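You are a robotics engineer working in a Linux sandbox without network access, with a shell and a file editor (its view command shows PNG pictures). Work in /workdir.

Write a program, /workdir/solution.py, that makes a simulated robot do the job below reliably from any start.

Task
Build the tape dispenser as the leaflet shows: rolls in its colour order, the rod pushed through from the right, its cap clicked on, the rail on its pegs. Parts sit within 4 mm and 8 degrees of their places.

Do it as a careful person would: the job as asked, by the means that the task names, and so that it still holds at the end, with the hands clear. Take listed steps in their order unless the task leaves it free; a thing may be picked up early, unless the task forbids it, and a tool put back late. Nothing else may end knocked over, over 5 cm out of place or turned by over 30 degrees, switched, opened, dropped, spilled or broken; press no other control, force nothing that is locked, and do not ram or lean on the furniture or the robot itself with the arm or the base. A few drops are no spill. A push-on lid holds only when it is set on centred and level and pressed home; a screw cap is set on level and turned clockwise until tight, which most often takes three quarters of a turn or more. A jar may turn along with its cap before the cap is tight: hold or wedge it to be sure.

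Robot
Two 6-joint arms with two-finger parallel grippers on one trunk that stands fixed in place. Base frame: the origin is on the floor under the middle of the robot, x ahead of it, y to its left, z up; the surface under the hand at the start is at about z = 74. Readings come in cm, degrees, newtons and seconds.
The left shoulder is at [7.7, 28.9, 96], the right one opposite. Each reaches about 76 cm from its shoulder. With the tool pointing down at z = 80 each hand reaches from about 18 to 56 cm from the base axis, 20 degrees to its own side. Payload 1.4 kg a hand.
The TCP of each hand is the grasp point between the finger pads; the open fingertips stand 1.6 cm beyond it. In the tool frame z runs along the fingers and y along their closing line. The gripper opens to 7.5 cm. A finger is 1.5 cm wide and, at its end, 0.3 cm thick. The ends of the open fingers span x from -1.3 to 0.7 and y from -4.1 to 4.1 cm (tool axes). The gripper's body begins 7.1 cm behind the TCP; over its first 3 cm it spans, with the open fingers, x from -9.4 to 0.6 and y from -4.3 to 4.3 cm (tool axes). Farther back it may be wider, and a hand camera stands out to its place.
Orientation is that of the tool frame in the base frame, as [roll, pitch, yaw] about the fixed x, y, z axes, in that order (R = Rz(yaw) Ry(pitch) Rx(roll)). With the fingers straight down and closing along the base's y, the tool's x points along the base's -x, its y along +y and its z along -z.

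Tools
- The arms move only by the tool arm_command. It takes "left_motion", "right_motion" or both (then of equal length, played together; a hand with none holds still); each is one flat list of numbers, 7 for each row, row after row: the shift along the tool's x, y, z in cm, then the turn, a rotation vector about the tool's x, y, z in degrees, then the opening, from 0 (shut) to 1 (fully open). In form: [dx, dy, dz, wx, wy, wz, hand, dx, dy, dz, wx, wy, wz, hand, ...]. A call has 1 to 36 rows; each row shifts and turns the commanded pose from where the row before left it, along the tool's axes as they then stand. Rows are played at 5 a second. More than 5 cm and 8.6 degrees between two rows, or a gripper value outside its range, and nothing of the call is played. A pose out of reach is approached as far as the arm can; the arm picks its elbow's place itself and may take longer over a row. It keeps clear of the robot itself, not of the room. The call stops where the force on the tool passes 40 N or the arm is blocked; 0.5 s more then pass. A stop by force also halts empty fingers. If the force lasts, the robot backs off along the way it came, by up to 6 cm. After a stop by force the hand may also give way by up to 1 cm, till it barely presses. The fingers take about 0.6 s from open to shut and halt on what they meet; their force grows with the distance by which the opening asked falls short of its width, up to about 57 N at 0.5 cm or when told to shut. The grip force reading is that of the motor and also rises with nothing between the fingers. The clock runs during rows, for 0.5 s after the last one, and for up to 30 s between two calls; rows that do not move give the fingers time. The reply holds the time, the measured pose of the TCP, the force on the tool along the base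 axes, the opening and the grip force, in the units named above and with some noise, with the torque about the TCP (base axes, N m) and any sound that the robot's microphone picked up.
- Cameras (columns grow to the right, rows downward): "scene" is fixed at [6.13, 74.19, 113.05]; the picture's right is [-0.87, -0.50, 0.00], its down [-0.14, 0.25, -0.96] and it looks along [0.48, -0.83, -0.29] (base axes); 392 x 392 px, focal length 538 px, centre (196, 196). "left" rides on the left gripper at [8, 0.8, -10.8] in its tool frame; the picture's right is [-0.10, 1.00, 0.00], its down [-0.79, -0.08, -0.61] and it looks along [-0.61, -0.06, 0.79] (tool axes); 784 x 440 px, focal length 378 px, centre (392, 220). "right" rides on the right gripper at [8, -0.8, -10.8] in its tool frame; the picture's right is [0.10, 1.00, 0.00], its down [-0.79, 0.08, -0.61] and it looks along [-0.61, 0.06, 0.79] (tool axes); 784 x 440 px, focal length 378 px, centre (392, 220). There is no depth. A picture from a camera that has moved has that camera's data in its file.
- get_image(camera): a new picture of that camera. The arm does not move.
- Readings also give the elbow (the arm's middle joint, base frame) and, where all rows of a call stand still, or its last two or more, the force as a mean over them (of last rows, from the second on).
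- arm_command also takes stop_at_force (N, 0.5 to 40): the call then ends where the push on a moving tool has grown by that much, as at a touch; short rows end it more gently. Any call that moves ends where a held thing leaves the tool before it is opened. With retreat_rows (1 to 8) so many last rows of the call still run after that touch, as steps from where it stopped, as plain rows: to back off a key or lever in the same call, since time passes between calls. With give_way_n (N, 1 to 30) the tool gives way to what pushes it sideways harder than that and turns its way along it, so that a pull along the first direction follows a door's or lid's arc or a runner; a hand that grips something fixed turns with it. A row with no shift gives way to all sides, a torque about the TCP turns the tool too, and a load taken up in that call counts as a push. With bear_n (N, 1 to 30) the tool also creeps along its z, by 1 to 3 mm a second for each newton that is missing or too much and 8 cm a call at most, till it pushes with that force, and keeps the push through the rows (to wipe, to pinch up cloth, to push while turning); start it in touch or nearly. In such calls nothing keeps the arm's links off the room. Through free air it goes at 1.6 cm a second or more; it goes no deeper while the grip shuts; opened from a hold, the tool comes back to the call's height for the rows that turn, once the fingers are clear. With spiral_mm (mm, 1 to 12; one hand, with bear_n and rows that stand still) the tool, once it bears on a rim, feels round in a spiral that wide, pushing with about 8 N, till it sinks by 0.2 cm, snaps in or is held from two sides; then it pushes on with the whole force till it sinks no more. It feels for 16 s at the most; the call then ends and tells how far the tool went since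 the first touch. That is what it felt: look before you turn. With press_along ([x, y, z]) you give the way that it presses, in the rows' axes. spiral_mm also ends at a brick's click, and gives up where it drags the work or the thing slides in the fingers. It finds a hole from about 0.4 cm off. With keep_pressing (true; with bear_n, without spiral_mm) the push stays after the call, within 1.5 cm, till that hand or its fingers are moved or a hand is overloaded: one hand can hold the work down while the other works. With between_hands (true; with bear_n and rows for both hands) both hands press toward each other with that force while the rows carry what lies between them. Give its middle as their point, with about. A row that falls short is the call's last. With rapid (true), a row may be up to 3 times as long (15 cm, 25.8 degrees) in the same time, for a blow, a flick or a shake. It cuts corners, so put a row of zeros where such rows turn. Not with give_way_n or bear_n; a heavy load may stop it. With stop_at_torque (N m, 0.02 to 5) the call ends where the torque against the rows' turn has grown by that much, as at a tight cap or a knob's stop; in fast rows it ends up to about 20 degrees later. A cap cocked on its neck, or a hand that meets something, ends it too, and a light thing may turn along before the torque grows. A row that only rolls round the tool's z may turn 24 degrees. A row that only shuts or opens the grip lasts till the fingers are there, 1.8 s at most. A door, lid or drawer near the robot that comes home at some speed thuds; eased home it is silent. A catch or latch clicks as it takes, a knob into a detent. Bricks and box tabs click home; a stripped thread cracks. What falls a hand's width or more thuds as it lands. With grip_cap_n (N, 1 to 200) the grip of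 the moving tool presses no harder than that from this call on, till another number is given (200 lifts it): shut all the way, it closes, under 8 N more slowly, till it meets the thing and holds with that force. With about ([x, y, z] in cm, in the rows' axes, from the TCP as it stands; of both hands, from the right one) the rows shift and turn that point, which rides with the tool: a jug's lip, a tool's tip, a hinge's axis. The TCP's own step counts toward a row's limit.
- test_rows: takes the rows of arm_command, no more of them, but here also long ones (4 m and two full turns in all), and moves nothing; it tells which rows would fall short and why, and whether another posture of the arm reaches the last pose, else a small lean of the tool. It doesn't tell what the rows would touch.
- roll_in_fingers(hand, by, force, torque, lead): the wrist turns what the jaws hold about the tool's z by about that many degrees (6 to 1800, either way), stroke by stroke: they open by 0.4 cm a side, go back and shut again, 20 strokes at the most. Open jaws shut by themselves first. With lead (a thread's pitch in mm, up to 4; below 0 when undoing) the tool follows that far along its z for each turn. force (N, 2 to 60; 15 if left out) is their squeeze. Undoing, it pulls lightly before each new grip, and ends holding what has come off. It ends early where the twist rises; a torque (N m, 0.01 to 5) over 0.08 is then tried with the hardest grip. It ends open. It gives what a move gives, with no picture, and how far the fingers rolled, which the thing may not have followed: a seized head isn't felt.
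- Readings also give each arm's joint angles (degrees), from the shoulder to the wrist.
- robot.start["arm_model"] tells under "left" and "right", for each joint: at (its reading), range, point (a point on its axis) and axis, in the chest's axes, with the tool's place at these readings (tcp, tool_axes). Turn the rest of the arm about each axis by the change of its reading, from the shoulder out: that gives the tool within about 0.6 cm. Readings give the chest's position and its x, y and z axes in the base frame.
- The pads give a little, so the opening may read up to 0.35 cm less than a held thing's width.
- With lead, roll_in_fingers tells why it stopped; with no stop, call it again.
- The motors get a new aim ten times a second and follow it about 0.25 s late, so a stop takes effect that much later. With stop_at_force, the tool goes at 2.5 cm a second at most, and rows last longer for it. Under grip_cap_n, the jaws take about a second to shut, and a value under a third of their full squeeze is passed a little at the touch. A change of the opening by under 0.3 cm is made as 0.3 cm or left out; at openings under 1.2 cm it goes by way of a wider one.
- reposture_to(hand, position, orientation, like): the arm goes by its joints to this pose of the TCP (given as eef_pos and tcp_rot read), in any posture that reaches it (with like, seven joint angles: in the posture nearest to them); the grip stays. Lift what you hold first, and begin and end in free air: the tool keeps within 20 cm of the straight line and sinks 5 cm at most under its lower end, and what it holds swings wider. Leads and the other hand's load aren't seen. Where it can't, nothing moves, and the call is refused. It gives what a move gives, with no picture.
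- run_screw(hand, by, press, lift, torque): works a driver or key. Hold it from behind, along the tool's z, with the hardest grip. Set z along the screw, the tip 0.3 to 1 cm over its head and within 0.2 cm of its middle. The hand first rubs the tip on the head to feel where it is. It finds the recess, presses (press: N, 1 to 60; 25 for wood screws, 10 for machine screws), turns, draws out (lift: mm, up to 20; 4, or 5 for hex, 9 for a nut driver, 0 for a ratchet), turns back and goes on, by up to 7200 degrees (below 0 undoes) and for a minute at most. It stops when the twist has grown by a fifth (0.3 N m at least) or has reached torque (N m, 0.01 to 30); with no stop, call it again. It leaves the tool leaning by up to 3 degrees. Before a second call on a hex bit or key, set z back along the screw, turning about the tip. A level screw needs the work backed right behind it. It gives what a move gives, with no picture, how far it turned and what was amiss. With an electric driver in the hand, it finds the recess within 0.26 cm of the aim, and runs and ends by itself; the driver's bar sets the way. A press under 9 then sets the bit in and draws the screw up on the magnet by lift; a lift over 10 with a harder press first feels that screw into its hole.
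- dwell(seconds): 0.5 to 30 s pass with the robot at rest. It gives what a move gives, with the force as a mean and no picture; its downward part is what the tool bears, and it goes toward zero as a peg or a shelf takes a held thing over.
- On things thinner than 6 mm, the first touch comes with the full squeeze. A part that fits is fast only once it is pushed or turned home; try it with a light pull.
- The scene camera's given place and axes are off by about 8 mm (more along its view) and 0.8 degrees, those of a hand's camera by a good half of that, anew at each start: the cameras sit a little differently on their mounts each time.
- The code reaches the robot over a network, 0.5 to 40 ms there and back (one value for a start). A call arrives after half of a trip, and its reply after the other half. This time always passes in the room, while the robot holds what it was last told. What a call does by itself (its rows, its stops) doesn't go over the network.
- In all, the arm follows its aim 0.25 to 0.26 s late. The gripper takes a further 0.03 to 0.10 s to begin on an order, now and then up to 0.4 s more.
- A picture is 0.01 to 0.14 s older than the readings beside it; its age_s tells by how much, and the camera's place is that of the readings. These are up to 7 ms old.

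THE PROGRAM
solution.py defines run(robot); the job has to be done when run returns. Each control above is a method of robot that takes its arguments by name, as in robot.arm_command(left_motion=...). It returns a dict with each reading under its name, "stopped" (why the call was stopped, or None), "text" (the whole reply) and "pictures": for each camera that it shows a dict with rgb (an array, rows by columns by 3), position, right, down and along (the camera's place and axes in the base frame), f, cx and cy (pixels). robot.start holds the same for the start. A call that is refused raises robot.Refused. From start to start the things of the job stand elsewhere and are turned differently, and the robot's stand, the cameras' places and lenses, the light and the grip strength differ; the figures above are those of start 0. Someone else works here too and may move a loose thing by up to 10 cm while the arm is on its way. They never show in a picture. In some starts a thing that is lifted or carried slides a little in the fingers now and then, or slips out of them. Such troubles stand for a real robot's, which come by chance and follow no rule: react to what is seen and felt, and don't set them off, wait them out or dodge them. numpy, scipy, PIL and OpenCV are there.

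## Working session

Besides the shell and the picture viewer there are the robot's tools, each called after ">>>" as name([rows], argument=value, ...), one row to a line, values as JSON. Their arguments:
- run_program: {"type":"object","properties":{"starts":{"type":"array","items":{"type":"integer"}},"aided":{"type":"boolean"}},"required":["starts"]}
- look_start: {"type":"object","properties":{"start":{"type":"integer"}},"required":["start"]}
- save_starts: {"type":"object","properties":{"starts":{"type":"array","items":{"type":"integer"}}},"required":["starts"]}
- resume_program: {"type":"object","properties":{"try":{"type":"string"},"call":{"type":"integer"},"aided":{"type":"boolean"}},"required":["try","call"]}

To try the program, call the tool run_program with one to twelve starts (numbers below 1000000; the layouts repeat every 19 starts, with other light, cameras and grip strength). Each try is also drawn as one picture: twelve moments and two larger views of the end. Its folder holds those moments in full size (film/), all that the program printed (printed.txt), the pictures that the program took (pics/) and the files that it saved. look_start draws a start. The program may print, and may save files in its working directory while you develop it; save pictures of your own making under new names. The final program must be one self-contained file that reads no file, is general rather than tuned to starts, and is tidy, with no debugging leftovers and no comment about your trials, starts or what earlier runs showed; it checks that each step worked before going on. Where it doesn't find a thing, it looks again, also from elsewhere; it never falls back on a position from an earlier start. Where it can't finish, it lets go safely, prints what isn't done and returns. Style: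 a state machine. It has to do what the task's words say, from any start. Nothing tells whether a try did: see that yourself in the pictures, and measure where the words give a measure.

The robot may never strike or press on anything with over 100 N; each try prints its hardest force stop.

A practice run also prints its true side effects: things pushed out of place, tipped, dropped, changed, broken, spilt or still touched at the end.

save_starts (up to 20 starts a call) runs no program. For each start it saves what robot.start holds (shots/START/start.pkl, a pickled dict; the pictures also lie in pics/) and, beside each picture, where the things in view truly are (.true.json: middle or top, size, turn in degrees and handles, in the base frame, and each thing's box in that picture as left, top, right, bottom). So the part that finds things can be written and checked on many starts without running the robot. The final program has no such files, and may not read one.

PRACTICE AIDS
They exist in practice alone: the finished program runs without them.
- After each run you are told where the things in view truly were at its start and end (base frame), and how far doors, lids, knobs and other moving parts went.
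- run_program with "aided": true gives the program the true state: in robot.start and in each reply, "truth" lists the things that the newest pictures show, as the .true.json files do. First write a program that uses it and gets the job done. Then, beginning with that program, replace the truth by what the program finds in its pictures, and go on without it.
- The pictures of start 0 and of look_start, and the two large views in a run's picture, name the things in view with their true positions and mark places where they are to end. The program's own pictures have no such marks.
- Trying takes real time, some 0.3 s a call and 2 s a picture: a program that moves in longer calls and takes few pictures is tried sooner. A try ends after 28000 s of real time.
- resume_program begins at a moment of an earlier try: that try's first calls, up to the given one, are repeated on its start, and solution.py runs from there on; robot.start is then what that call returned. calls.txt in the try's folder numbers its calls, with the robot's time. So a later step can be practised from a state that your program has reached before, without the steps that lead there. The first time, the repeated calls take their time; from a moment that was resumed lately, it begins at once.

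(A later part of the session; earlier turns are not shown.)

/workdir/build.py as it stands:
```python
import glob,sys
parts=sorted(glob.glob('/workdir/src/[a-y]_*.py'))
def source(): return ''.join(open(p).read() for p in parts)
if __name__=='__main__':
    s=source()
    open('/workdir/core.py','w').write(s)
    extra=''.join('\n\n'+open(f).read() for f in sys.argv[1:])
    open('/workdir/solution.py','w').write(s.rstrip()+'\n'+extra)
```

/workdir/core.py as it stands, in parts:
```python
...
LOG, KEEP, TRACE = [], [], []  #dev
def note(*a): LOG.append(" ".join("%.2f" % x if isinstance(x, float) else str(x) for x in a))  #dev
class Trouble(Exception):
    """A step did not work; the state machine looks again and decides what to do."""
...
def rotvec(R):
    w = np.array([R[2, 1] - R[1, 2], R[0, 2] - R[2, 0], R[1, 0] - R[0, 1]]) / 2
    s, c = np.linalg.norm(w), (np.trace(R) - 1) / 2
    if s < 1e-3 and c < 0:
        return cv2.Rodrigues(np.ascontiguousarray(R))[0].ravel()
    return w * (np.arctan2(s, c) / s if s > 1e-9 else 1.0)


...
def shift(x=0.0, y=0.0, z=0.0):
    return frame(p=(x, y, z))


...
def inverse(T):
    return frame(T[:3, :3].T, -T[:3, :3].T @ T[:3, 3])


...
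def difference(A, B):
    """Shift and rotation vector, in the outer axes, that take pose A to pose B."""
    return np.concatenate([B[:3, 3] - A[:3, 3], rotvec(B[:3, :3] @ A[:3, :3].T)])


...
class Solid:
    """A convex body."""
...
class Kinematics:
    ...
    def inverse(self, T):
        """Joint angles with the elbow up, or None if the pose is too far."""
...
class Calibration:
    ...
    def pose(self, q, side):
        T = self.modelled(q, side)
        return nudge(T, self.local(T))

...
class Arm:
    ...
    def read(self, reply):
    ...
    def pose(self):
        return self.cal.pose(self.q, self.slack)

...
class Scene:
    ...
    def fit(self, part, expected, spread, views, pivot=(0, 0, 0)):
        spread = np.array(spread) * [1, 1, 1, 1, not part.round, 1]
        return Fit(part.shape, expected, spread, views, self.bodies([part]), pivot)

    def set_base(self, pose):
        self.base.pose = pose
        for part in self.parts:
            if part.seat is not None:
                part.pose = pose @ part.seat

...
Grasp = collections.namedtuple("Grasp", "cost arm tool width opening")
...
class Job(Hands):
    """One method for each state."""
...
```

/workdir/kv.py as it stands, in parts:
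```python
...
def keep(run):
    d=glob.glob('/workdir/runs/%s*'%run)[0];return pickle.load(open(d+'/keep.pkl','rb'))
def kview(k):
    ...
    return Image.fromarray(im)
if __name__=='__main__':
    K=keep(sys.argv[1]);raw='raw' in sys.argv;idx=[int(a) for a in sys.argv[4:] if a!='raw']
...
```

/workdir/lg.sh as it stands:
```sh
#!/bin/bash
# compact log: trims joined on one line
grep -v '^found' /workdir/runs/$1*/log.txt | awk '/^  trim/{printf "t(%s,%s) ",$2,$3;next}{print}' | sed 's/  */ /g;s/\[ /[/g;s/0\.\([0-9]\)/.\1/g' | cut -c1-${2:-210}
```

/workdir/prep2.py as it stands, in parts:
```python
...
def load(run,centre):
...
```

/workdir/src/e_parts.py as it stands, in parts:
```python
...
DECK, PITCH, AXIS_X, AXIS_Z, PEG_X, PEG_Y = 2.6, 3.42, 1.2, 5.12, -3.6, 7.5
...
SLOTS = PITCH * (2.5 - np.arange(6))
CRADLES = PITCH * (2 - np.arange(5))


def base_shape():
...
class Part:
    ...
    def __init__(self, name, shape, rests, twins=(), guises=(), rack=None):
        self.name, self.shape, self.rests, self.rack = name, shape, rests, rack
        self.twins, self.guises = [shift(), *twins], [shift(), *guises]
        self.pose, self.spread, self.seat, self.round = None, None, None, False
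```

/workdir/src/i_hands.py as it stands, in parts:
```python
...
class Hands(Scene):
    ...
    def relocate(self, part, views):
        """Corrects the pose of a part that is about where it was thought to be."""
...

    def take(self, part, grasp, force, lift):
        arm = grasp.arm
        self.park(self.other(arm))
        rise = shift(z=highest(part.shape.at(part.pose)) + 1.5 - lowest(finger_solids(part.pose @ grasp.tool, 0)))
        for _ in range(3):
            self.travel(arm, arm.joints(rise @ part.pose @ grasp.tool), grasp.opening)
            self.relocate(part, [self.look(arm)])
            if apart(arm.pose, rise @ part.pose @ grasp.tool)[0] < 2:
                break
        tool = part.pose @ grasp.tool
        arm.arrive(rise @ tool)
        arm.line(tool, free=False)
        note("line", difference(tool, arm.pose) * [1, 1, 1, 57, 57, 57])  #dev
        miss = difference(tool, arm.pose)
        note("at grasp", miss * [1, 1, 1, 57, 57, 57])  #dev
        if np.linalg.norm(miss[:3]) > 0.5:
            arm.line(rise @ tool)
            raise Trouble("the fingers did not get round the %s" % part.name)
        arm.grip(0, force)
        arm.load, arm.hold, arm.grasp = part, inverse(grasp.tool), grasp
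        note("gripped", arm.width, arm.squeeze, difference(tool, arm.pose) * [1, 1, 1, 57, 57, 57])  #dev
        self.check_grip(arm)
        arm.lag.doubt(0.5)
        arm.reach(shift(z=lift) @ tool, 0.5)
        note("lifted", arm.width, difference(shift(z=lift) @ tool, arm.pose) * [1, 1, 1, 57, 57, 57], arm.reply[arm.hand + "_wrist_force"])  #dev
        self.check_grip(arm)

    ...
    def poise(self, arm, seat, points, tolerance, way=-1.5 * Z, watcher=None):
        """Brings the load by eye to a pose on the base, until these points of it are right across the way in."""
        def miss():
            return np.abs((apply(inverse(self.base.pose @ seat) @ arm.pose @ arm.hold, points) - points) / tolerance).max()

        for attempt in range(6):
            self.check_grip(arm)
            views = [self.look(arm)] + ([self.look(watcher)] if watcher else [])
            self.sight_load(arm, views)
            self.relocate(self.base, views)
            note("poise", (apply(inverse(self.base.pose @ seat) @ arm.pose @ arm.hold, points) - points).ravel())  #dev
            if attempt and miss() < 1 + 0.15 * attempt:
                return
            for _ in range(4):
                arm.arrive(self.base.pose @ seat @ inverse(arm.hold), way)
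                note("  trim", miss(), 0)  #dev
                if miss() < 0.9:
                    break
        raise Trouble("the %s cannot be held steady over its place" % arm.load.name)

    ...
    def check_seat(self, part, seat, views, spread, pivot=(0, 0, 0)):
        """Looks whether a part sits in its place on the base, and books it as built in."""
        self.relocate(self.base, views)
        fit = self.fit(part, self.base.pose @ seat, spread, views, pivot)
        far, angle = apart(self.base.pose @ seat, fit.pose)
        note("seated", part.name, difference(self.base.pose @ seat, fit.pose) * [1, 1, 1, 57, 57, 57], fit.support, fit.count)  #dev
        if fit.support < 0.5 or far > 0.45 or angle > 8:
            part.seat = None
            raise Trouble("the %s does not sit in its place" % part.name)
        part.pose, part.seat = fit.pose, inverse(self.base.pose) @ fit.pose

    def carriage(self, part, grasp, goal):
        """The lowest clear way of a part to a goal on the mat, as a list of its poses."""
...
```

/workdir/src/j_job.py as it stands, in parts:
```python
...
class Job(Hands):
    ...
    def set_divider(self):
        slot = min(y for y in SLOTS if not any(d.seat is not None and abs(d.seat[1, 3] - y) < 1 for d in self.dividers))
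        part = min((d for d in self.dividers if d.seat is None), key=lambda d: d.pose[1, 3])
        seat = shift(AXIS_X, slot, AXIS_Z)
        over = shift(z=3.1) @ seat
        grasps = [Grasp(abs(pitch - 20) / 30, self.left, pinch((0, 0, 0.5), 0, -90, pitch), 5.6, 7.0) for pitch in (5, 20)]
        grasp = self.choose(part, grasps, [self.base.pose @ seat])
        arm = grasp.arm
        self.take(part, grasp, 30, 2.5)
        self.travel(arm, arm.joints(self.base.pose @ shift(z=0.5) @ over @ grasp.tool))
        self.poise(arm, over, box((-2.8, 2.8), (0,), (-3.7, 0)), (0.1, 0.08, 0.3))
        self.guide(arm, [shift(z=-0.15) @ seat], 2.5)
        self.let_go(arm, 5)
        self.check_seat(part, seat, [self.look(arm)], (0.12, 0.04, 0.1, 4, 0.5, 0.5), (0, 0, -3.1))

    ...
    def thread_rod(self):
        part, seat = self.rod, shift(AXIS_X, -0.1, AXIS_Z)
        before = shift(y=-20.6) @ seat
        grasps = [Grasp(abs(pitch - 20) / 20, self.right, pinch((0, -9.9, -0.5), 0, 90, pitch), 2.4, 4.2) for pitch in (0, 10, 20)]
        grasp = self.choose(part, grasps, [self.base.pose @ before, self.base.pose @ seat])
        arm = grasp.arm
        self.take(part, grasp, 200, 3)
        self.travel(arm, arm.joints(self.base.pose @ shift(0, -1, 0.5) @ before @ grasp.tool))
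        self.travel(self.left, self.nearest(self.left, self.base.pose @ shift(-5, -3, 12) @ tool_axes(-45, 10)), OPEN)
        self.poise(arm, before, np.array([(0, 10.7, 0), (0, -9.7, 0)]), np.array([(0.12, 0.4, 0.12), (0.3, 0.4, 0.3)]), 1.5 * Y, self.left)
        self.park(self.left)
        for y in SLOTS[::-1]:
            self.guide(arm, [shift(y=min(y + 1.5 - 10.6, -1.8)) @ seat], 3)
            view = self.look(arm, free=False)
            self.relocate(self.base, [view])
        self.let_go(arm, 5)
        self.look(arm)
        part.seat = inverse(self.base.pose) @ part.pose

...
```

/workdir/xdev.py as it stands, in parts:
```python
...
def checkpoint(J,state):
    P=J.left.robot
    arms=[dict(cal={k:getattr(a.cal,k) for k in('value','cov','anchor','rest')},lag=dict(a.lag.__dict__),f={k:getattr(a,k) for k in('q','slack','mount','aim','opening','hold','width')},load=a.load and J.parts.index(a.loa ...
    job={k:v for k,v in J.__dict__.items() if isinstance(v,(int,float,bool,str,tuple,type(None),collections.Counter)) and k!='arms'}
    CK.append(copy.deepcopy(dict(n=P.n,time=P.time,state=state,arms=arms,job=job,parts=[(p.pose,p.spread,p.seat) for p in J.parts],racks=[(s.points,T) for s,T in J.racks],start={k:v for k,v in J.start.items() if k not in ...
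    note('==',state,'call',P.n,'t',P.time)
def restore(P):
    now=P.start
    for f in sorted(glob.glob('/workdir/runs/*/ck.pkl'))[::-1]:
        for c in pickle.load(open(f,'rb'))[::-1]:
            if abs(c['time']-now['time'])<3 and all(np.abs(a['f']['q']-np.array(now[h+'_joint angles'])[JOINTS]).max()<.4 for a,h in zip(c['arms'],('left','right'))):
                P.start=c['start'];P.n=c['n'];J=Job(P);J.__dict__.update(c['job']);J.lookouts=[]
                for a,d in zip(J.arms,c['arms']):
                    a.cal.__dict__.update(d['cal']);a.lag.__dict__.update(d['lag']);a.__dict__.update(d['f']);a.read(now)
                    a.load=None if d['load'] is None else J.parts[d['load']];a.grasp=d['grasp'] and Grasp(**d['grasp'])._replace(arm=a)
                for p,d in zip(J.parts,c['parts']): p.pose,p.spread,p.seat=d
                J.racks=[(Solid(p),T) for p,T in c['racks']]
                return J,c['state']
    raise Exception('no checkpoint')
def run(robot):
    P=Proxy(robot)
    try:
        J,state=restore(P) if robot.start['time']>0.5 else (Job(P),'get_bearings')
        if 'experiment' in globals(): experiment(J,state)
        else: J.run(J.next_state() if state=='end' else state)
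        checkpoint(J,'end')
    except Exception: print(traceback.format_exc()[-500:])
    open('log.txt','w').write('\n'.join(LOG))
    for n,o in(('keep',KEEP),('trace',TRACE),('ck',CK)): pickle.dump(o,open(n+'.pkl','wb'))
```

```bash
cd /workdir; ./lg.sh 021 150 | grep '^seated\|^guided\|TROU' | head -16; ./lg.sh 021 150 | sed -n '/thread_rod/,$p' 
```

```text
guided [.06 .23 -0. .5 -.24 -.02] None
guided [-.04 .04 .07 -.06 -.13 -.02] None
seated purple roll [-.12 -.25 .17 .29 -0. .06] .96 56
guided [.06 .14 .22 .62 -.21 .33] None
guided [-.01 .02 .14 .01 -.37 .01] None
seated blue roll [-.09 -.22 .06 .5 -0. -.02] .91 55
guided [.11 .13 .08 .39 -.31 -.07] None
guided [.04 .1 .24 .28 -.06 -.08] None
seated green roll [-.06 -.29 .07 -.52 0. -0. ] 1.00 55
guided [.05 .11 .07 .45 .07 .06] None
guided [.05 .15 .14 .46 .13 .06] None
seated yellow roll [-.08 -.21 .08 .03 -0. .11] .96 56
TROUBLE the base is not where it was
```

```bash
cd /workdir && ./lg.sh 021 150 | tail -12; python3 kv.py 021 2 1.0 -5 -4 -2 -1
```

```text
chose pink roll right .41 .40
look 17 right True [.02 .02 0. ] 456.40
relocate pink roll [-.01 -.02 .01 0. 0. -.73] 1.00 70
line [0. .01 .07 -.1 .1 -.08]
at grasp [0. .01 .07 -.1 .1 -.08]
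gripped 2.48 14.90 [-.09 -.08 -.15 -.36 .1 -.38]
lifted 2.48 [.03 .03 .19 .05 -.41 .04] [-1.2, .9, -2.5]
look 18 right True [-.01 -.02 -.03] 469.60
hold [.13 -.03 .13 .7 -.05 .14] .98 63 [.05 .03 .05 .61 0. 1.01]
relocate base [0. 0. 0. 0. 0. 0.] .00 0
TROUBLE the base is not where it was
== end call 235 t 469.60
```

View /workdir/v/a.png

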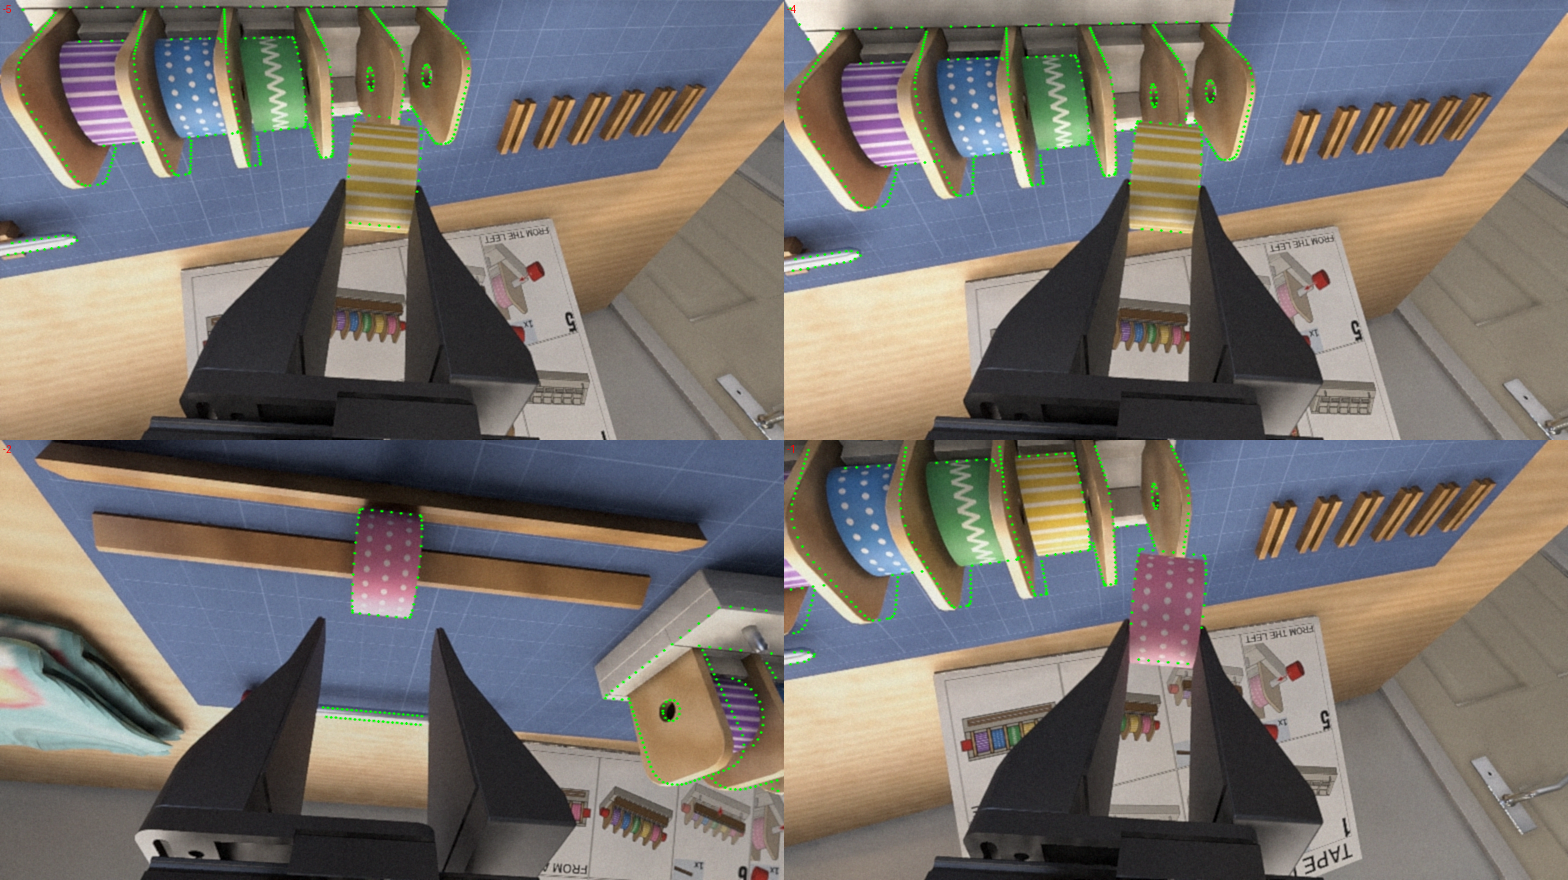

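```bash
cd /workdir && python3 - <<'E'
p='src/i_hands.py';s=open(p).read()
s=s.replace('''    def take(self,''','''    def track_base(self, views):
        """Follows the base and the lean of its dividers, as far as these pictures show them."""
        fits = [self.fit(self.base, self.base.pose, (0.15, 0.15, 0, 0, 0, 0.7), views)]
        if fits[0].support < 0.75:
            fits = [max(fits[0], self.fit(self.base, self.base.pose, self.base.spread, views), key=lambda fit: fit.support)]
        note("track", difference(self.base.pose, fits[0].pose)[[0, 1, 5]] * [1, 1, 57], fits[0].support, fits[0].count)  #dev
        if fits[0].count > 25 and fits[0].support > 0.6:
            self.set_base(fits[0].pose)
        for part in self.dividers:
            if part.seat is not None:
                fits.append(self.fit(part, self.base.pose @ part.place, *LEANING, views))
                if fits[-1].count > 25 and fits[-1].support > 0.6:
                    part.pose, part.seat = fits[-1].pose, inverse(self.base.pose) @ fits[-1].pose
        LOG[-1] += " " + " ".join("%.1f/%.2f" % (np.degrees(rotvec(f.pose[:3, :3])[0]), f.support) for f in fits[1:])  #dev
        if sum(fit.count * (fit.support - 0.5) for fit in fits) < 0:
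            raise Trouble("the base is not where it was")

    def take(self,''')
s=s.replace("self.fit(part, self.base.pose @ part.place, *LEANING, views)","self.fit(part, self.base.pose @ part.place, LEAN, views, HINGE)")
s=s.replace("            self.relocate(self.base, views)\n","            self.track_base(views)\n").replace("        self.relocate(self.base, views)\n","        self.track_base(views)\n")
s=s.replace("        part.pose, part.seat = fit.pose, inverse(self.base.pose) @ fit.pose\n\n    def carriage","        part.pose, part.seat, part.place = fit.pose, inverse(self.base.pose) @ fit.pose, seat\n\n    def carriage")
open(p,'w').write(s)
p='src/e_parts.py';s=open(p).read()
s=s.replace("self.pose, self.spread, self.seat, self.round = None, None, None, False","self.pose, self.spread, self.seat, self.place, self.round = None, None, None, None, False")
s=s.replace("CRADLES = PITCH * (2 - np.arange(5))\n","CRADLES = PITCH * (2 - np.arange(5))\nLEAN, HINGE = (0.12, 0.04, 0.1, 4, 0.5, 0.5), (0, 0, -3.1)   # how a divider can stand in its slot\n")
open(p,'w').write(s)
p='src/j_job.py';s=open(p).read()
s=s.replace("(0.12, 0.04, 0.1, 4, 0.5, 0.5), (0, 0, -3.1))","LEAN, HINGE)").replace("self.relocate(self.base, [view])","self.track_base([view])")
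open(p,'w').write(s)
s=open('xdev.py').read()
s=s.replace("(p.pose,p.spread,p.seat) for","(p.pose,p.spread,p.seat,p.place) for").replace("p.pose,p.spread,p.seat=d\n","p.pose,p.spread,p.seat,p.place=(*d,None)[:4]\n                for p in J.dividers:\n                    if p.seat is not None: p.place=shift(AXIS_X,SLOTS[np.abs(SLOTS-p.seat[1,3]).argmin()],AXIS_Z)\n")
open('xdev.py','w').write(s)
E
python3 build.py xdev.py; grep '==' runs/021*/log.txt; tail -2 runs/021*/calls.txt
```

```text
== set_roll call 160 t 331.20
== set_roll call 177 t 361.20
== set_roll call 193 t 390.00
== set_roll call 211 t 419.00
== set_roll call 227 t 450.90
== end call 235 t 469.60
234 469.6 s arm_command
235 469.7 s get_image
```

>>> resume_program(try="021_start11", call=227)

```text
start 11: the program ran to its end; ended at 451 s after 0 calls; force stops 0; side effects: none; picture: runs/022_start11/film.png
truly, at the start (base frame, cm): dispenser base middle [38.6, 6.0, 76.8], turned -90.0 degrees; divider middle [41.3, 43.0, 78.5], turned -90.0 degrees; divider middle [41.3, 39.0, 78.5], turned -90.0 degrees; divider middle [41.3, 35.0, 78.5], turned -90.0 degrees; divider middle [41.3, 31.0, 78.5], turned -90.0 degrees; divider middle [41.3, 27.0, 78.5], turned -90.0 degrees; divider middle [41.3, 23.0, 78.5], turned -90.0 degrees; washi tape middle [27.7, -22.7, 77.2], turned -180.0 degrees; washi tape middle [27.7, -33.9, 77.2], turned -180.0 degrees; washi tape middle [27.8, -11.5, 77.2], turned -180.0 degrees; washi tape middle [27.7, -28.3, 77.2], turned -180.0 degrees; washi tape middle [27.8, -17.1, 77.2], turned -180.0 degrees; dispenser rod middle [45.7, -22.2, 76.2], turned -91.0 degrees; front rail middle [23.0, 17.5, 76.3], turned -81.0 degrees; end cap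 middle [28.3, 27.0, 76.2], turned -90.0 degrees; blue project board middle [33.3, 4.5, 75.1], turned -90.0 degrees
truly, at the end (base frame, cm): dispenser base middle [32.6, 3.0, 76.8], turned -90.0 degrees; divider middle [33.7, 11.5, 80.0], turned 90.0 degrees; divider middle [33.7, 8.2, 80.0], turned 90.0 degrees; divider middle [33.7, 4.4, 80.0], turned 90.0 degrees; divider middle [33.7, 1.0, 80.0], turned -90.0 degrees; divider middle [33.8, -2.4, 80.0], turned -90.0 degrees; divider middle [33.8, -5.8, 80.0], turned -90.0 degrees; washi tape middle [27.7, -22.7, 77.2], turned 178.0 degrees; washi tape middle [33.8, 6.2, 79.8], turned -1.0 degrees; washi tape middle [33.8, 2.8, 79.8], turned 178.0 degrees; washi tape middle [33.8, -0.6, 79.8], turned 179.0 degrees; washi tape middle [33.8, -4.0, 79.8], turned 180.0 degrees; dispenser rod middle [45.7, -22.2, 76.2], turned -103.0 degrees; front rail middle [23.0, 17.5, 76.3], turned -81.0 degrees; end cap middle [28.3, 27.0, 76.2], turned -90.0 degrees; blue project board middle [33.3, 4.5, 75.1], turned -90.0 degrees
Traceback (most recent call last):
  File "solution.py", line 1707, in run
    J,state=restore(P) if robot.start['time']>0.5 else (Job(P),'get_bearings')
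            ~~~~~~~^^^
  File "solution.py", line 1703, in restore
    raise Exception('no checkpoint')
Exception: no checkpoint
```

```bash
cd /workdir; ./lg.sh 022 150 | sed -n '/^guided/,$p' | grep -v '^at grasp'
```

```text
(no output)
```

```bash
cd /workdir && python3 - <<'E'
s=open('xdev.py').read()
a=s.index("    for f in sorted(glob");b=s.index("def run(robot)")
s=s[:a]+'''    import base64
    c=pickle.loads(base64.b64decode(CKPT))
    assert abs(c['time']-now['time'])<3,(c['time'],now['time'])
    P.start=c['start'];P.n=c['n'];J=Job(P);J.__dict__.update(c['job']);J.lookouts=[]
    for a,d in zip(J.arms,c['arms']):
        a.cal.__dict__.update(d['cal']);a.lag.__dict__.update(d['lag']);a.__dict__.update(d['f']);a.read(now)
        a.load=None if d['load'] is None else J.parts[d['load']];a.grasp=d['grasp'] and Grasp(**d['grasp'])._replace(arm=a)
    for p,d in zip(J.parts,c['parts']): p.pose,p.spread,p.seat,p.place=(*d,None)[:4]
    for p in J.dividers:
        if p.seat is not None: p.place=shift(AXIS_X,SLOTS[np.abs(SLOTS-p.seat[1,3]).argmin()],AXIS_Z)
    J.racks=[(Solid(p),T) for p,T in c['racks']]
    return J,c['state']
'''+s[b:]
open('xdev.py','w').write(s)
E
cat > build.py <<'E'
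"""build.py [extra.py ...] [RUN:CALL]   development build;   build.py final   the tidy one"""
import glob,sys,pickle,base64,re
parts=sorted(glob.glob('/workdir/src/[a-y]_*.py'))
def source(): return ''.join(open(p).read() for p in parts)
if __name__=='__main__':
    s=source()
    open('/workdir/core.py','w').write(s)
    if 'final' in sys.argv:
        s=''.join(l for l in s.splitlines(True) if not l.rstrip().endswith('#dev'))
        open('/workdir/solution.py','w').write(re.sub(r'\n{4,}','\n\n\n',s).rstrip()+'\n');sys.exit()
    extra=''.join('\n\n'+open(f).read() for f in sys.argv[1:] if f.endswith('.py'))
    for a in sys.argv[1:]:
        if ':' in a:
            run,n=a.split(':');C=pickle.load(open(glob.glob('/workdir/runs/%s*'%run)[0]+'/ck.pkl','rb'))
            c=[c for c in C if c['n']==int(n)][-1];print(c['state'],c['time'])
            extra+='\nCKPT=%r\n'%base64.b64encode(pickle.dumps(c))
    open('/workdir/solution.py','w').write(s.rstrip()+'\n'+extra)
E
python3 build.py xdev.py 021:227
```

```text
set_roll 450.9
```

>>> resume_program(try="021_start11", call=227)

```text
start 11: the program ran to its end; ended at 538 s after 49 calls; force stops 0; side effects: tape rod is still touched; picture: runs/023_start11/film.png
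truly, at the start (base frame, cm): dispenser base middle [38.6, 6.0, 76.8], turned -90.0 degrees; divider middle [41.3, 43.0, 78.5], turned -90.0 degrees; divider middle [41.3, 39.0, 78.5], turned -90.0 degrees; divider middle [41.3, 35.0, 78.5], turned -90.0 degrees; divider middle [41.3, 31.0, 78.5], turned -90.0 degrees; divider middle [41.3, 27.0, 78.5], turned -90.0 degrees; divider middle [41.3, 23.0, 78.5], turned -90.0 degrees; washi tape middle [27.7, -22.7, 77.2], turned -180.0 degrees; washi tape middle [27.7, -33.9, 77.2], turned -180.0 degrees; washi tape middle [27.8, -11.5, 77.2], turned -180.0 degrees; washi tape middle [27.7, -28.3, 77.2], turned -180.0 degrees; washi tape middle [27.8, -17.1, 77.2], turned -180.0 degrees; dispenser rod middle [45.7, -22.2, 76.2], turned -91.0 degrees; front rail middle [23.0, 17.5, 76.3], turned -81.0 degrees; end cap middle [28.3, 27.0, 76.2], turned -90.0 degrees; blue project board middle [33.3, 4.5, 75.1], turned -90.0 degrees
truly, at the end (base frame, cm): dispenser base middle [32.6, 3.0, 76.8], turned -90.0 degrees; divider middle [33.7, 11.5, 80.0], turned 90.0 degrees; divider middle [33.7, 7.9, 80.0], turned 90.0 degrees; divider middle [33.7, 4.4, 80.0], turned 90.0 degrees; divider middle [33.7, 1.0, 80.0], turned -90.0 degrees; divider middle [33.8, -2.4, 80.0], turned -90.0 degrees; divider middle [33.8, -5.8, 80.0], turned -90.0 degrees; washi tape middle [33.8, 10.0, 79.8], turned 180.0 degrees; washi tape middle [33.8, 6.2, 79.8], turned 0.0 degrees; washi tape middle [33.8, 2.8, 79.8], turned 179.0 degrees; washi tape middle [33.8, -0.6, 79.8], turned 179.0 degrees; washi tape middle [33.8, -4.0, 79.8], turned 180.0 degrees; dispenser rod middle [34.0, -17.9, 79.9], turned 161.0 degrees; front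 rail middle [23.0, 17.5, 76.3], turned -81.0 degrees; end cap middle [28.3, 27.0, 76.2], turned -90.0 degrees; blue project board middle [33.3, 4.5, 75.1], turned -90.0 degrees
thread_rod the rod cannot be held steady over its place
```

```bash
cd /workdir; ./lg.sh 023 150 | sed -n '/^guided/,$p' | grep -v '^at grasp'
```

```text
guided [.13 .13 .17 .48 -.16 .08] None
guided [-.07 .08 .15 .29 -.1 -.06] None
look 3 right True [-.05 -.03 -.06] 485.70
track [-0. -.04 -.22] .78 23 .4/1.00 2.7/.70 2.8/.77 1.5/.48 5.8/.88 5.6/.85
seated pink roll [-.1 .11 .07 .18 -0. .38] 1.00 56
== thread_rod call 245 t 485.70
chose rod right .02 .00
look 4 right True [.06 .02 .15] 493.30
relocate rod [.07 -.11 .37 1.32 .01 -.25] .72 240
line [.09 -.09 .02 -.25 .13 -.01]
gripped 2.24 5.50 [.06 -.11 -.03 .04 .14 -.08]
lifted 2.24 [.07 -.06 -.46 .05 .34 -.12] [-.4, .1, -3.2]
look 5 right True [-.05 -.02 -.02] 503.90
look 6 left True [.02 .04 -.15] 509.70
hold [-.15 .23 -.25 -.73 .01 .81] .60 280 [.02 .08 .06 .28 0. .14]
track [.11 -.12 .1 ] .94 107 -.5/.98 1.9/.93 2.5/.90 4.9/.70 5.1/.91 5.1/.97
poise [-.48 -.68 .04 -.35 -.68 .34]
t(.78,0) look 7 right True [-0. .04 .03] 512.40
look 8 left True [.02 .01 -.14] 509.70
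hold [.13 0. -.15 -.88 -0. -.6 ] .57 287 [.02 .08 .06 .27 0. .14]
track [-.02 -.02 .1 ] 1.00 108 -.6/1.00 4.8/.97 2.2/.91 4.9/.65 5.0/.85 5.0/.91
poise [.32 -.23 -.23 .09 -.22 .09]
t(1.13,0) t(.94,0) t(1.39,0) t(1.30,0) look 9 right True [-.01 -.08 .03] 522.20
look 10 left True [.03 -.07 -.12] 509.70
hold [-.13 .02 .15 .94 .01 .61] .53 283 [.02 .08 .06 .28 0. .14]
track [-.03 .02 .16] .98 106 -.4/.96 5.0/.95 2.4/.89 5.0/.67 5.1/.89 5.2/.97
poise [-.36 -.05 .35 -.13 -.04 .01]
t(1.78,0) t(.40,0) look 11 right True [-.01 .01 .03] 527.20
look 12 left True [.03 -.1 -.11] 509.70
hold [.14 -.01 -.17 -1.04 -.01 -.76] .60 283 [.02 .08 .06 .27 0. .14]
track [.03 -0. -.06] 1.00 106 -.5/.96 4.9/.94 2.4/.88 5.0/.69 5.1/.84 5.2/.96
poise [.24 .02 -.37 .01 .02 .05]
t(.79,0) look 13 right True [-.01 -.08 .01] 53.20
look 14 left True [.03 -.12 -.1 ] 509.70
hold [.03 -.02 -.03 -.28 -0. -.11] .58 285 [.02 .08 .06 .28 0. .14]
track [.01 -.01 -.06] 1.00 106 -.5/1.00 3.2/.88 2.5/.89 5.0/.70 5.0/.89 5.2/.96
poise [.22 -.01 -.03 .15 -.01 .06]
t(.93,0) t(.53,0) look 15 right True [-.02 -.03 .02] 535.20
look 16 left True [.02 -.14 -.1 ] 509.70
hold [-.16 .01 .2 1.23 .01 .83] .56 290 [.02 .08 .06 .28 0. .15]
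track [-0. 0. .03] .98 104 -.5/.93 3.3/.87 2.4/.88 4.9/.70 5.1/.82 5.1/.98
poise [-.33 .08 .47 .03 .08 .07]
t(.49,0) TROUBLE the rod cannot be held steady over its place
== end call 276 t 538.00
```

```bash
cd /workdir && ls && wc -l src/*.py xdev.py build.py && cat src/a_head.py src/b_kin.py
```

```text
build.py
core.py
dbg.py
dims.py
e1.py
fake.py
fit1.py
grid.py
kin.py
kv.py
lg.sh
lib0.py
lib1.py
meas.py
mont.py
p11.py
pics
plot.py
prep.py
prep2.py
runs
shots
solution.py
src
start0
t1.py
t10.py
t11.py
t12.py
t13.py
t14.py
t15.py
t16.py
t17.py
t18.py
t19.py
t2.py
t20.py
t21.py
t22.py
t23.py
t24.py
t25.py
t26.py
t27.py
t28.py
t29.py
t3.py
t30.py
t31.py
t32.py
t4.py
t5.py
t6.py
t7.py
t8.py
t9.py
v
x1.py
x2.py
x3.py
x4.py
x5.py
x6.py
xdev.py
  184 src/a_head.py
  151 src/b_kin.py
  234 src/c_view.py
  163 src/d_fit.py
  103 src/e_parts.py
  227 src/f_arm.py
   79 src/g_find.py
  157 src/h_scene.py
  207 src/i_hands.py
  166 src/j_job.py
   39 xdev.py
   17 build.py
 1727 total
"""Builds the washi tape dispenser from its leaflet with two soft arms.

All lengths are in cm. Work is done in the frame of the blue board: origin in the middle of
its top, x away from the robot, y to the left. The board's printed grid gives the true pose
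of a hand camera in every picture, and the parts are located by fitting their outlines.
"""
import collections
import itertools

import cv2
import numpy as np
from scipy.spatial import ConvexHull

EYE = np.eye(3)
X, Y, Z = EYE


np.set_printoptions(precision=2, suppress=True, linewidth=200)  #dev
LOG, KEEP, TRACE = [], [], []  #dev
def note(*a): LOG.append(" ".join("%.2f" % x if isinstance(x, float) else str(x) for x in a))  #dev
class Trouble(Exception):
    """A step did not work; the state machine looks again and decides what to do."""


# ---------------------------------------------------------------- geometry

def cross(a, b):
    return np.array([a[1] * b[2] - a[2] * b[1], a[2] * b[0] - a[0] * b[2], a[0] * b[1] - a[1] * b[0]])


def unit(v):
    return v / max(np.linalg.norm(v), 1e-12)


def turn(w):
    """Rotation matrix of a rotation vector in radians."""
    return cv2.Rodrigues(np.asarray(w, float))[0]


def rotvec(R):
    w = np.array([R[2, 1] - R[1, 2], R[0, 2] - R[2, 0], R[1, 0] - R[0, 1]]) / 2
    s, c = np.linalg.norm(w), (np.trace(R) - 1) / 2
    if s < 1e-3 and c < 0:
        return cv2.Rodrigues(np.ascontiguousarray(R))[0].ravel()
    return w * (np.arctan2(s, c) / s if s > 1e-9 else 1.0)


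def frame(R=EYE, p=(0, 0, 0)):
    T = np.eye(4)
    T[:3, :3], T[:3, 3] = R, p
    return T


def shift(x=0.0, y=0.0, z=0.0):
    return frame(p=(x, y, z))


def spin(axis, degrees):
    return frame(turn(np.asarray(axis) * np.radians(degrees)))


def flat(x, y, yaw, z=0.0):
    return shift(x, y, z) @ spin(Z, yaw)


def inverse(T):
    return frame(T[:3, :3].T, -T[:3, :3].T @ T[:3, 3])


def apply(T, points):
    return np.asarray(points, float) @ T[:3, :3].T + T[:3, 3]


def difference(A, B):
    """Shift and rotation vector, in the outer axes, that take pose A to pose B."""
    return np.concatenate([B[:3, 3] - A[:3, 3], rotvec(B[:3, :3] @ A[:3, :3].T)])


def nudge(T, d):
    return frame(turn(d[3:]) @ T[:3, :3], T[:3, 3] + d[:3])


def apart(A, B):
    """Distance in cm and angle in degrees between two poses."""
    d = difference(A, B)
    return np.linalg.norm(d[:3]), np.degrees(np.linalg.norm(d[3:]))


def between(A, B, speed):
    """Poses on the straight way from A to B, one for each row of a move at that speed in cm/s."""
    way, (far, angle) = difference(A, B), apart(A, B)
    return [nudge(A, s * way) for s in np.linspace(0, 1, int(max(far * 5 / speed, angle / 4)) + 2)[1:]]


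def yaw_of(T):
    return np.degrees(np.arctan2(-T[0, 1], T[1, 1]))


def wrap(degrees, period=360.0):
    return (degrees + period / 2) % period - period / 2


def angle_about(axis, a, b):
    return np.arctan2(axis @ cross(a, b), a @ b - (a @ axis) * (b @ axis))


def square_up(M):
    u, _, v = np.linalg.svd(np.asarray(M, float))
    return u @ v


def box(x, y, z):
    return np.array(list(itertools.product(x, y, z)), float)


def ring(radius, y, count=24, centre=(0.0, 0.0)):
    """Points of a circle about an axis along y."""
    a = np.arange(count) * 2 * np.pi / count
    return np.c_[centre[0] + radius * np.cos(a), np.full(count, y), centre[1] + radius * np.sin(a)]


def drum(radius, y0, y1, count=24):
    return np.vstack([ring(radius, y0, count), ring(radius, y1, count)])


class Solid:
    """A convex body."""

    def __init__(self, points):
        points = np.asarray(points, float)
        hull = ConvexHull(points)
        self.points = points[hull.vertices]
        self.planes = np.unique(hull.equations.round(5), axis=0)
        self.centre = self.points.mean(0)
        self.radius = np.linalg.norm(self.points - self.centre, axis=1).max()
        edges = [points[hull.simplices[i, k - 1]] - points[hull.simplices[i, k - 2]]
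                 for i, row in enumerate(hull.neighbors) for k, j in enumerate(row)
                 if hull.equations[i, :3] @ hull.equations[j, :3] < 0.9999]
        directions = []
        for edge in map(unit, sorted(edges, key=lambda e: -e @ e)):
            if len(directions) < 6 and all(abs(edge @ d) < 0.999 for d in directions):
                directions.append(edge)
        self.directions = np.array(directions)

    def gap(self, other, pose):
        """Lower bound of the distance to another body at a pose in this one's frame; negative in overlap."""
        R = pose[:3, :3]
        crossed = np.cross(self.directions[:, None], other.directions @ R.T).reshape(-1, 3)
        lengths = np.linalg.norm(crossed, axis=1)
        points = apply(pose, other.points)
        axes = np.vstack([self.planes[:, :3], other.planes[:, :3] @ R.T, unit(points.mean(0) - self.centre),
                          crossed[lengths > 0.05] / lengths[lengths > 0.05, None]])
        mine, theirs = self.points @ axes.T, points @ axes.T
        return max((theirs.min(0) - mine.max(0)).max(), (mine.min(0) - theirs.max(0)).max())

    def blocks(self, eye, points, margin):
        """Which of the sight lines from the eye to the points pass through the body."""
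        height = self.planes[:, :3] @ eye + self.planes[:, 3] - margin
        rate = (points - eye) @ self.planes[:, :3].T
        t = -height / np.where(np.abs(rate) < 1e-9, 1e-9, rate)
        enter = np.where(rate < 0, t, 0).max(1)
        leave = np.where(rate >= 0, t, 1).min(1)
        return enter < leave


def clearance(these, those, enough=3.0):
    """The least distance between two lists of (solid, pose), or `enough` if it is more."""
    if not these or not those:
        return enough
    a, b = (np.array([[*apply(T, s.centre), s.radius] for s, T in group]) for group in (these, those))
    bounds = np.linalg.norm(a[:, None, :3] - b[:, :3], axis=2) - a[:, None, 3] - b[:, 3]
    least = enough
    for i, j in zip(*np.unravel_index(np.argsort(bounds, axis=None), bounds.shape)):
        if bounds[i, j] >= least:
            break
        relative = inverse(these[i][1]) @ those[j][1]
        for one, other, T in ((these[i][0], those[j][0], relative), (those[j][0], these[i][0], inverse(relative))):
            if (one.planes @ np.r_[apply(T, other.centre), 1]).max() - other.radius >= least:
                break
        else:
            least = min(least, these[i][0].gap(those[j][0], relative))
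    return least


# ---------------------------------------------------------------- arm model

JOINTS = [0, 1, 3, 4, 5, 6]


class Kinematics:
    """The arm as its motors know it, in the robot's base frame; angles in degrees."""

    def __init__(self, start, hand):
        model = start["arm_model"][hand]
        chest = frame(square_up(np.array(start["chest axes"]).T), start["chest position"])
        self.at = np.array(model["at"], float)[JOINTS]
        self.limits = np.array(model["range"], float)[JOINTS]
        self.points = apply(chest, model["point"])[JOINTS]
        self.axes = np.array([unit(chest[:3, :3] @ model["axis"][j]) for j in JOINTS])
        self.tool = chest @ frame(square_up(np.array(model["tool_axes"]).T), model["tcp"])
        point, axis = self.points[5], self.axes[5]
        self.wrist = point + axis * ((self.points[4] - point) @ axis)
        self.wrist_in_tool = apply(inverse(self.tool), self.wrist)

    def chain(self, q):
        """The tool's pose and a point and the axis of every joint."""
        R, t, points, axes = EYE, np.zeros(3), [], []
        for point, axis, angle in zip(self.points, self.axes, np.radians(q - self.at)):
            points.append(R @ point + t)
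            axes.append(R @ axis)
            R = R @ turn(axis * angle)
            t = points[-1] - R @ point
        return frame(R, t) @ self.tool, np.array(points), np.array(axes)

    def forward(self, q):
        return self.chain(q)[0]

    def jacobian(self, q):
        """Tool shift (cm) and turn (radians) for each degree of each joint."""
        T, points, axes = self.chain(q)
        return np.radians(np.vstack([np.cross(axes, T[:3, 3] - points).T, axes.T]))

    def inverse(self, T):
        """Joint angles with the elbow up, or None if the pose is too far."""
        p, (up, pitch, _, _, sway, roll) = self.points, self.axes
        wrist = apply(T, self.wrist_in_tool)
        swing = angle_about(up, self.wrist - p[0], wrist - p[0])
        back = turn(-up * swing)
        wrist = p[0] + back @ (wrist - p[0])
        D = back @ T[:3, :3] @ self.tool[:3, :3].T
        side = pitch @ cross(sway, roll)
        lean = (np.arcsin(np.clip(pitch @ D @ roll, -1, 1)) - np.arcsin(pitch @ roll)) * np.sign(side)
        leaned = turn(sway * lean)
        total = angle_about(pitch, leaned @ roll, D @ roll)
        pitched = turn(pitch * total)
        twist = angle_about(roll, sway, (pitched @ leaned).T @ D @ sway)
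        reach = wrist - pitched @ (self.wrist - p[3]) - p[1]
        upper, fore = p[2] - p[1], p[3] - p[2]
        bend = (reach @ reach - upper @ upper - fore @ fore) / (2 * np.linalg.norm(upper) * np.linalg.norm(fore))
        if abs(bend) > 1:
            return None
        rest = angle_about(pitch, upper, fore)
        elbow = np.sign(rest) * np.arccos(bend) - rest
        shoulder = angle_about(pitch, upper + turn(pitch * elbow) @ fore, reach)
        q = self.at + np.degrees([swing, shoulder, elbow, total - shoulder - elbow, lean, twist])
        middle = self.limits.mean(1)
        return middle + wrap(q - middle)


class Calibration:
    """Where the hand truly is for given motor angles, learnt from the camera's fixes on the board.

    Its unknowns are the joints' zero errors, their sag under gravity, their play and the
    board's place. What they leave unexplained at the newest fix is applied near that fix.
    """

    MEAN = np.array([0] * 6 + [0.0, 0.3, 0.4, 0.3, 0.3, 0.0] + [0.18, 0, 0, 0, 0.04, 0.04] + [0] * 4, float)
    SPREAD = np.array([0.7, 1, 2, 2.5, 2.5, 4] + [0.01, 0.3, 0.4, 0.4, 0.4, 0.01] + [0.06, 0.02, 0.02, 0.02, 0.05, 0.05]
                      + [1.5, 1.5, 0.3, 2])
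    NOISE = np.array([0.12, 0.12, 0.1, 0.005, 0.005, 0.004])

    def __init__(self, kinematics, board):
        self.kin = kinematics
        self.value = self.MEAN.copy()
        self.value[18:21] = board
        self.cov = np.diag(self.SPREAD ** 2)
        self.anchor, self.rest = None, np.zeros(6)

    def gravity(self, q):
        T, points, axes = self.kin.chain(q)
        centres = [points[1:3].mean(0), points[2:4].mean(0), points[4], points[5] + 5 * T[:3, 2]]
        torque = np.zeros(6)
        for centre, mass, last in zip(centres, (1.0, 0.8, 0.5, 0.9), (1, 2, 3, 5)):
            arm = centre - points[:last + 1]
            torque[:last + 1] += 0.0981 * mass * (arm[:, 0] * axes[:last + 1, 1] - arm[:, 1] * axes[:last + 1, 0])
        return (torque - [0, 6, 4.7, 0.4, 0, 0]) * [1, 0.2, 1, 1, 1, 1]

    @staticmethod
    def board(value):
        return flat(value[18], value[19], value[21], value[20])

    @property
    def robot(self):
        """The robot's base frame in the board's frame."""
        return inverse(self.board(self.value))

    @staticmethod
    def offsets(value, gravity, side):
        return value[:6] + value[6:12] * gravity - value[12:18] * side

    def modelled(self, q, side, value=None, gravity=None):
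        value = self.value if value is None else value
        gravity = self.gravity(q) if gravity is None else gravity
        return inverse(self.board(value)) @ self.kin.forward(q + self.offsets(value, gravity, side))

    def local(self, T):
        if self.anchor is None:
            return np.zeros(6)
        far, angle = apart(self.anchor, T)
        return self.rest * np.exp(-(far / 20) ** 2 - (angle / 60) ** 2)

    def pose(self, q, side):
        T = self.modelled(q, side)
        return nudge(T, self.local(T))

    def joints(self, T, side=0.0):
        q = self.kin.inverse(self.board(self.value) @ nudge(T, -self.local(T)))
        return None if q is None else q - self.offsets(self.value, self.gravity(q), side)

    def linear(self, q, side):
        gravity = self.gravity(q)
        T = self.modelled(q, side, self.value, gravity)
        steps = np.eye(len(self.value)) * 0.01
        return T, np.array([difference(T, self.modelled(q, side, self.value + s, gravity)) for s in steps]).T / 0.01

    def misfit(self, q, side, poses):
        """Squared Mahalanobis distance of each of these true poses from the expected one."""
        T, H = self.linear(q, side)
        weight = np.linalg.inv(H @ self.cov @ H.T + np.diag((1.5 * self.NOISE) ** 2))
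        errors = np.array([difference(T, P) for P in poses])
        return np.einsum("ni,ij,nj->n", errors, weight, errors)

    def learn(self, q, side, true):
        before = self.value.copy()
        for _ in range(2):
            T, H = self.linear(q, side)
            gain = self.cov @ H.T @ np.linalg.inv(H @ self.cov @ H.T + np.diag(self.NOISE ** 2))
            self.value = before + gain @ (difference(T, true) + H @ (self.value - before))
        self.cov = self.cov - gain @ H @ self.cov
        self.cov = (self.cov + self.cov.T) / 2

    def pin(self, q, side, true):
        self.anchor, self.rest = true, difference(self.modelled(q, side), true)
```

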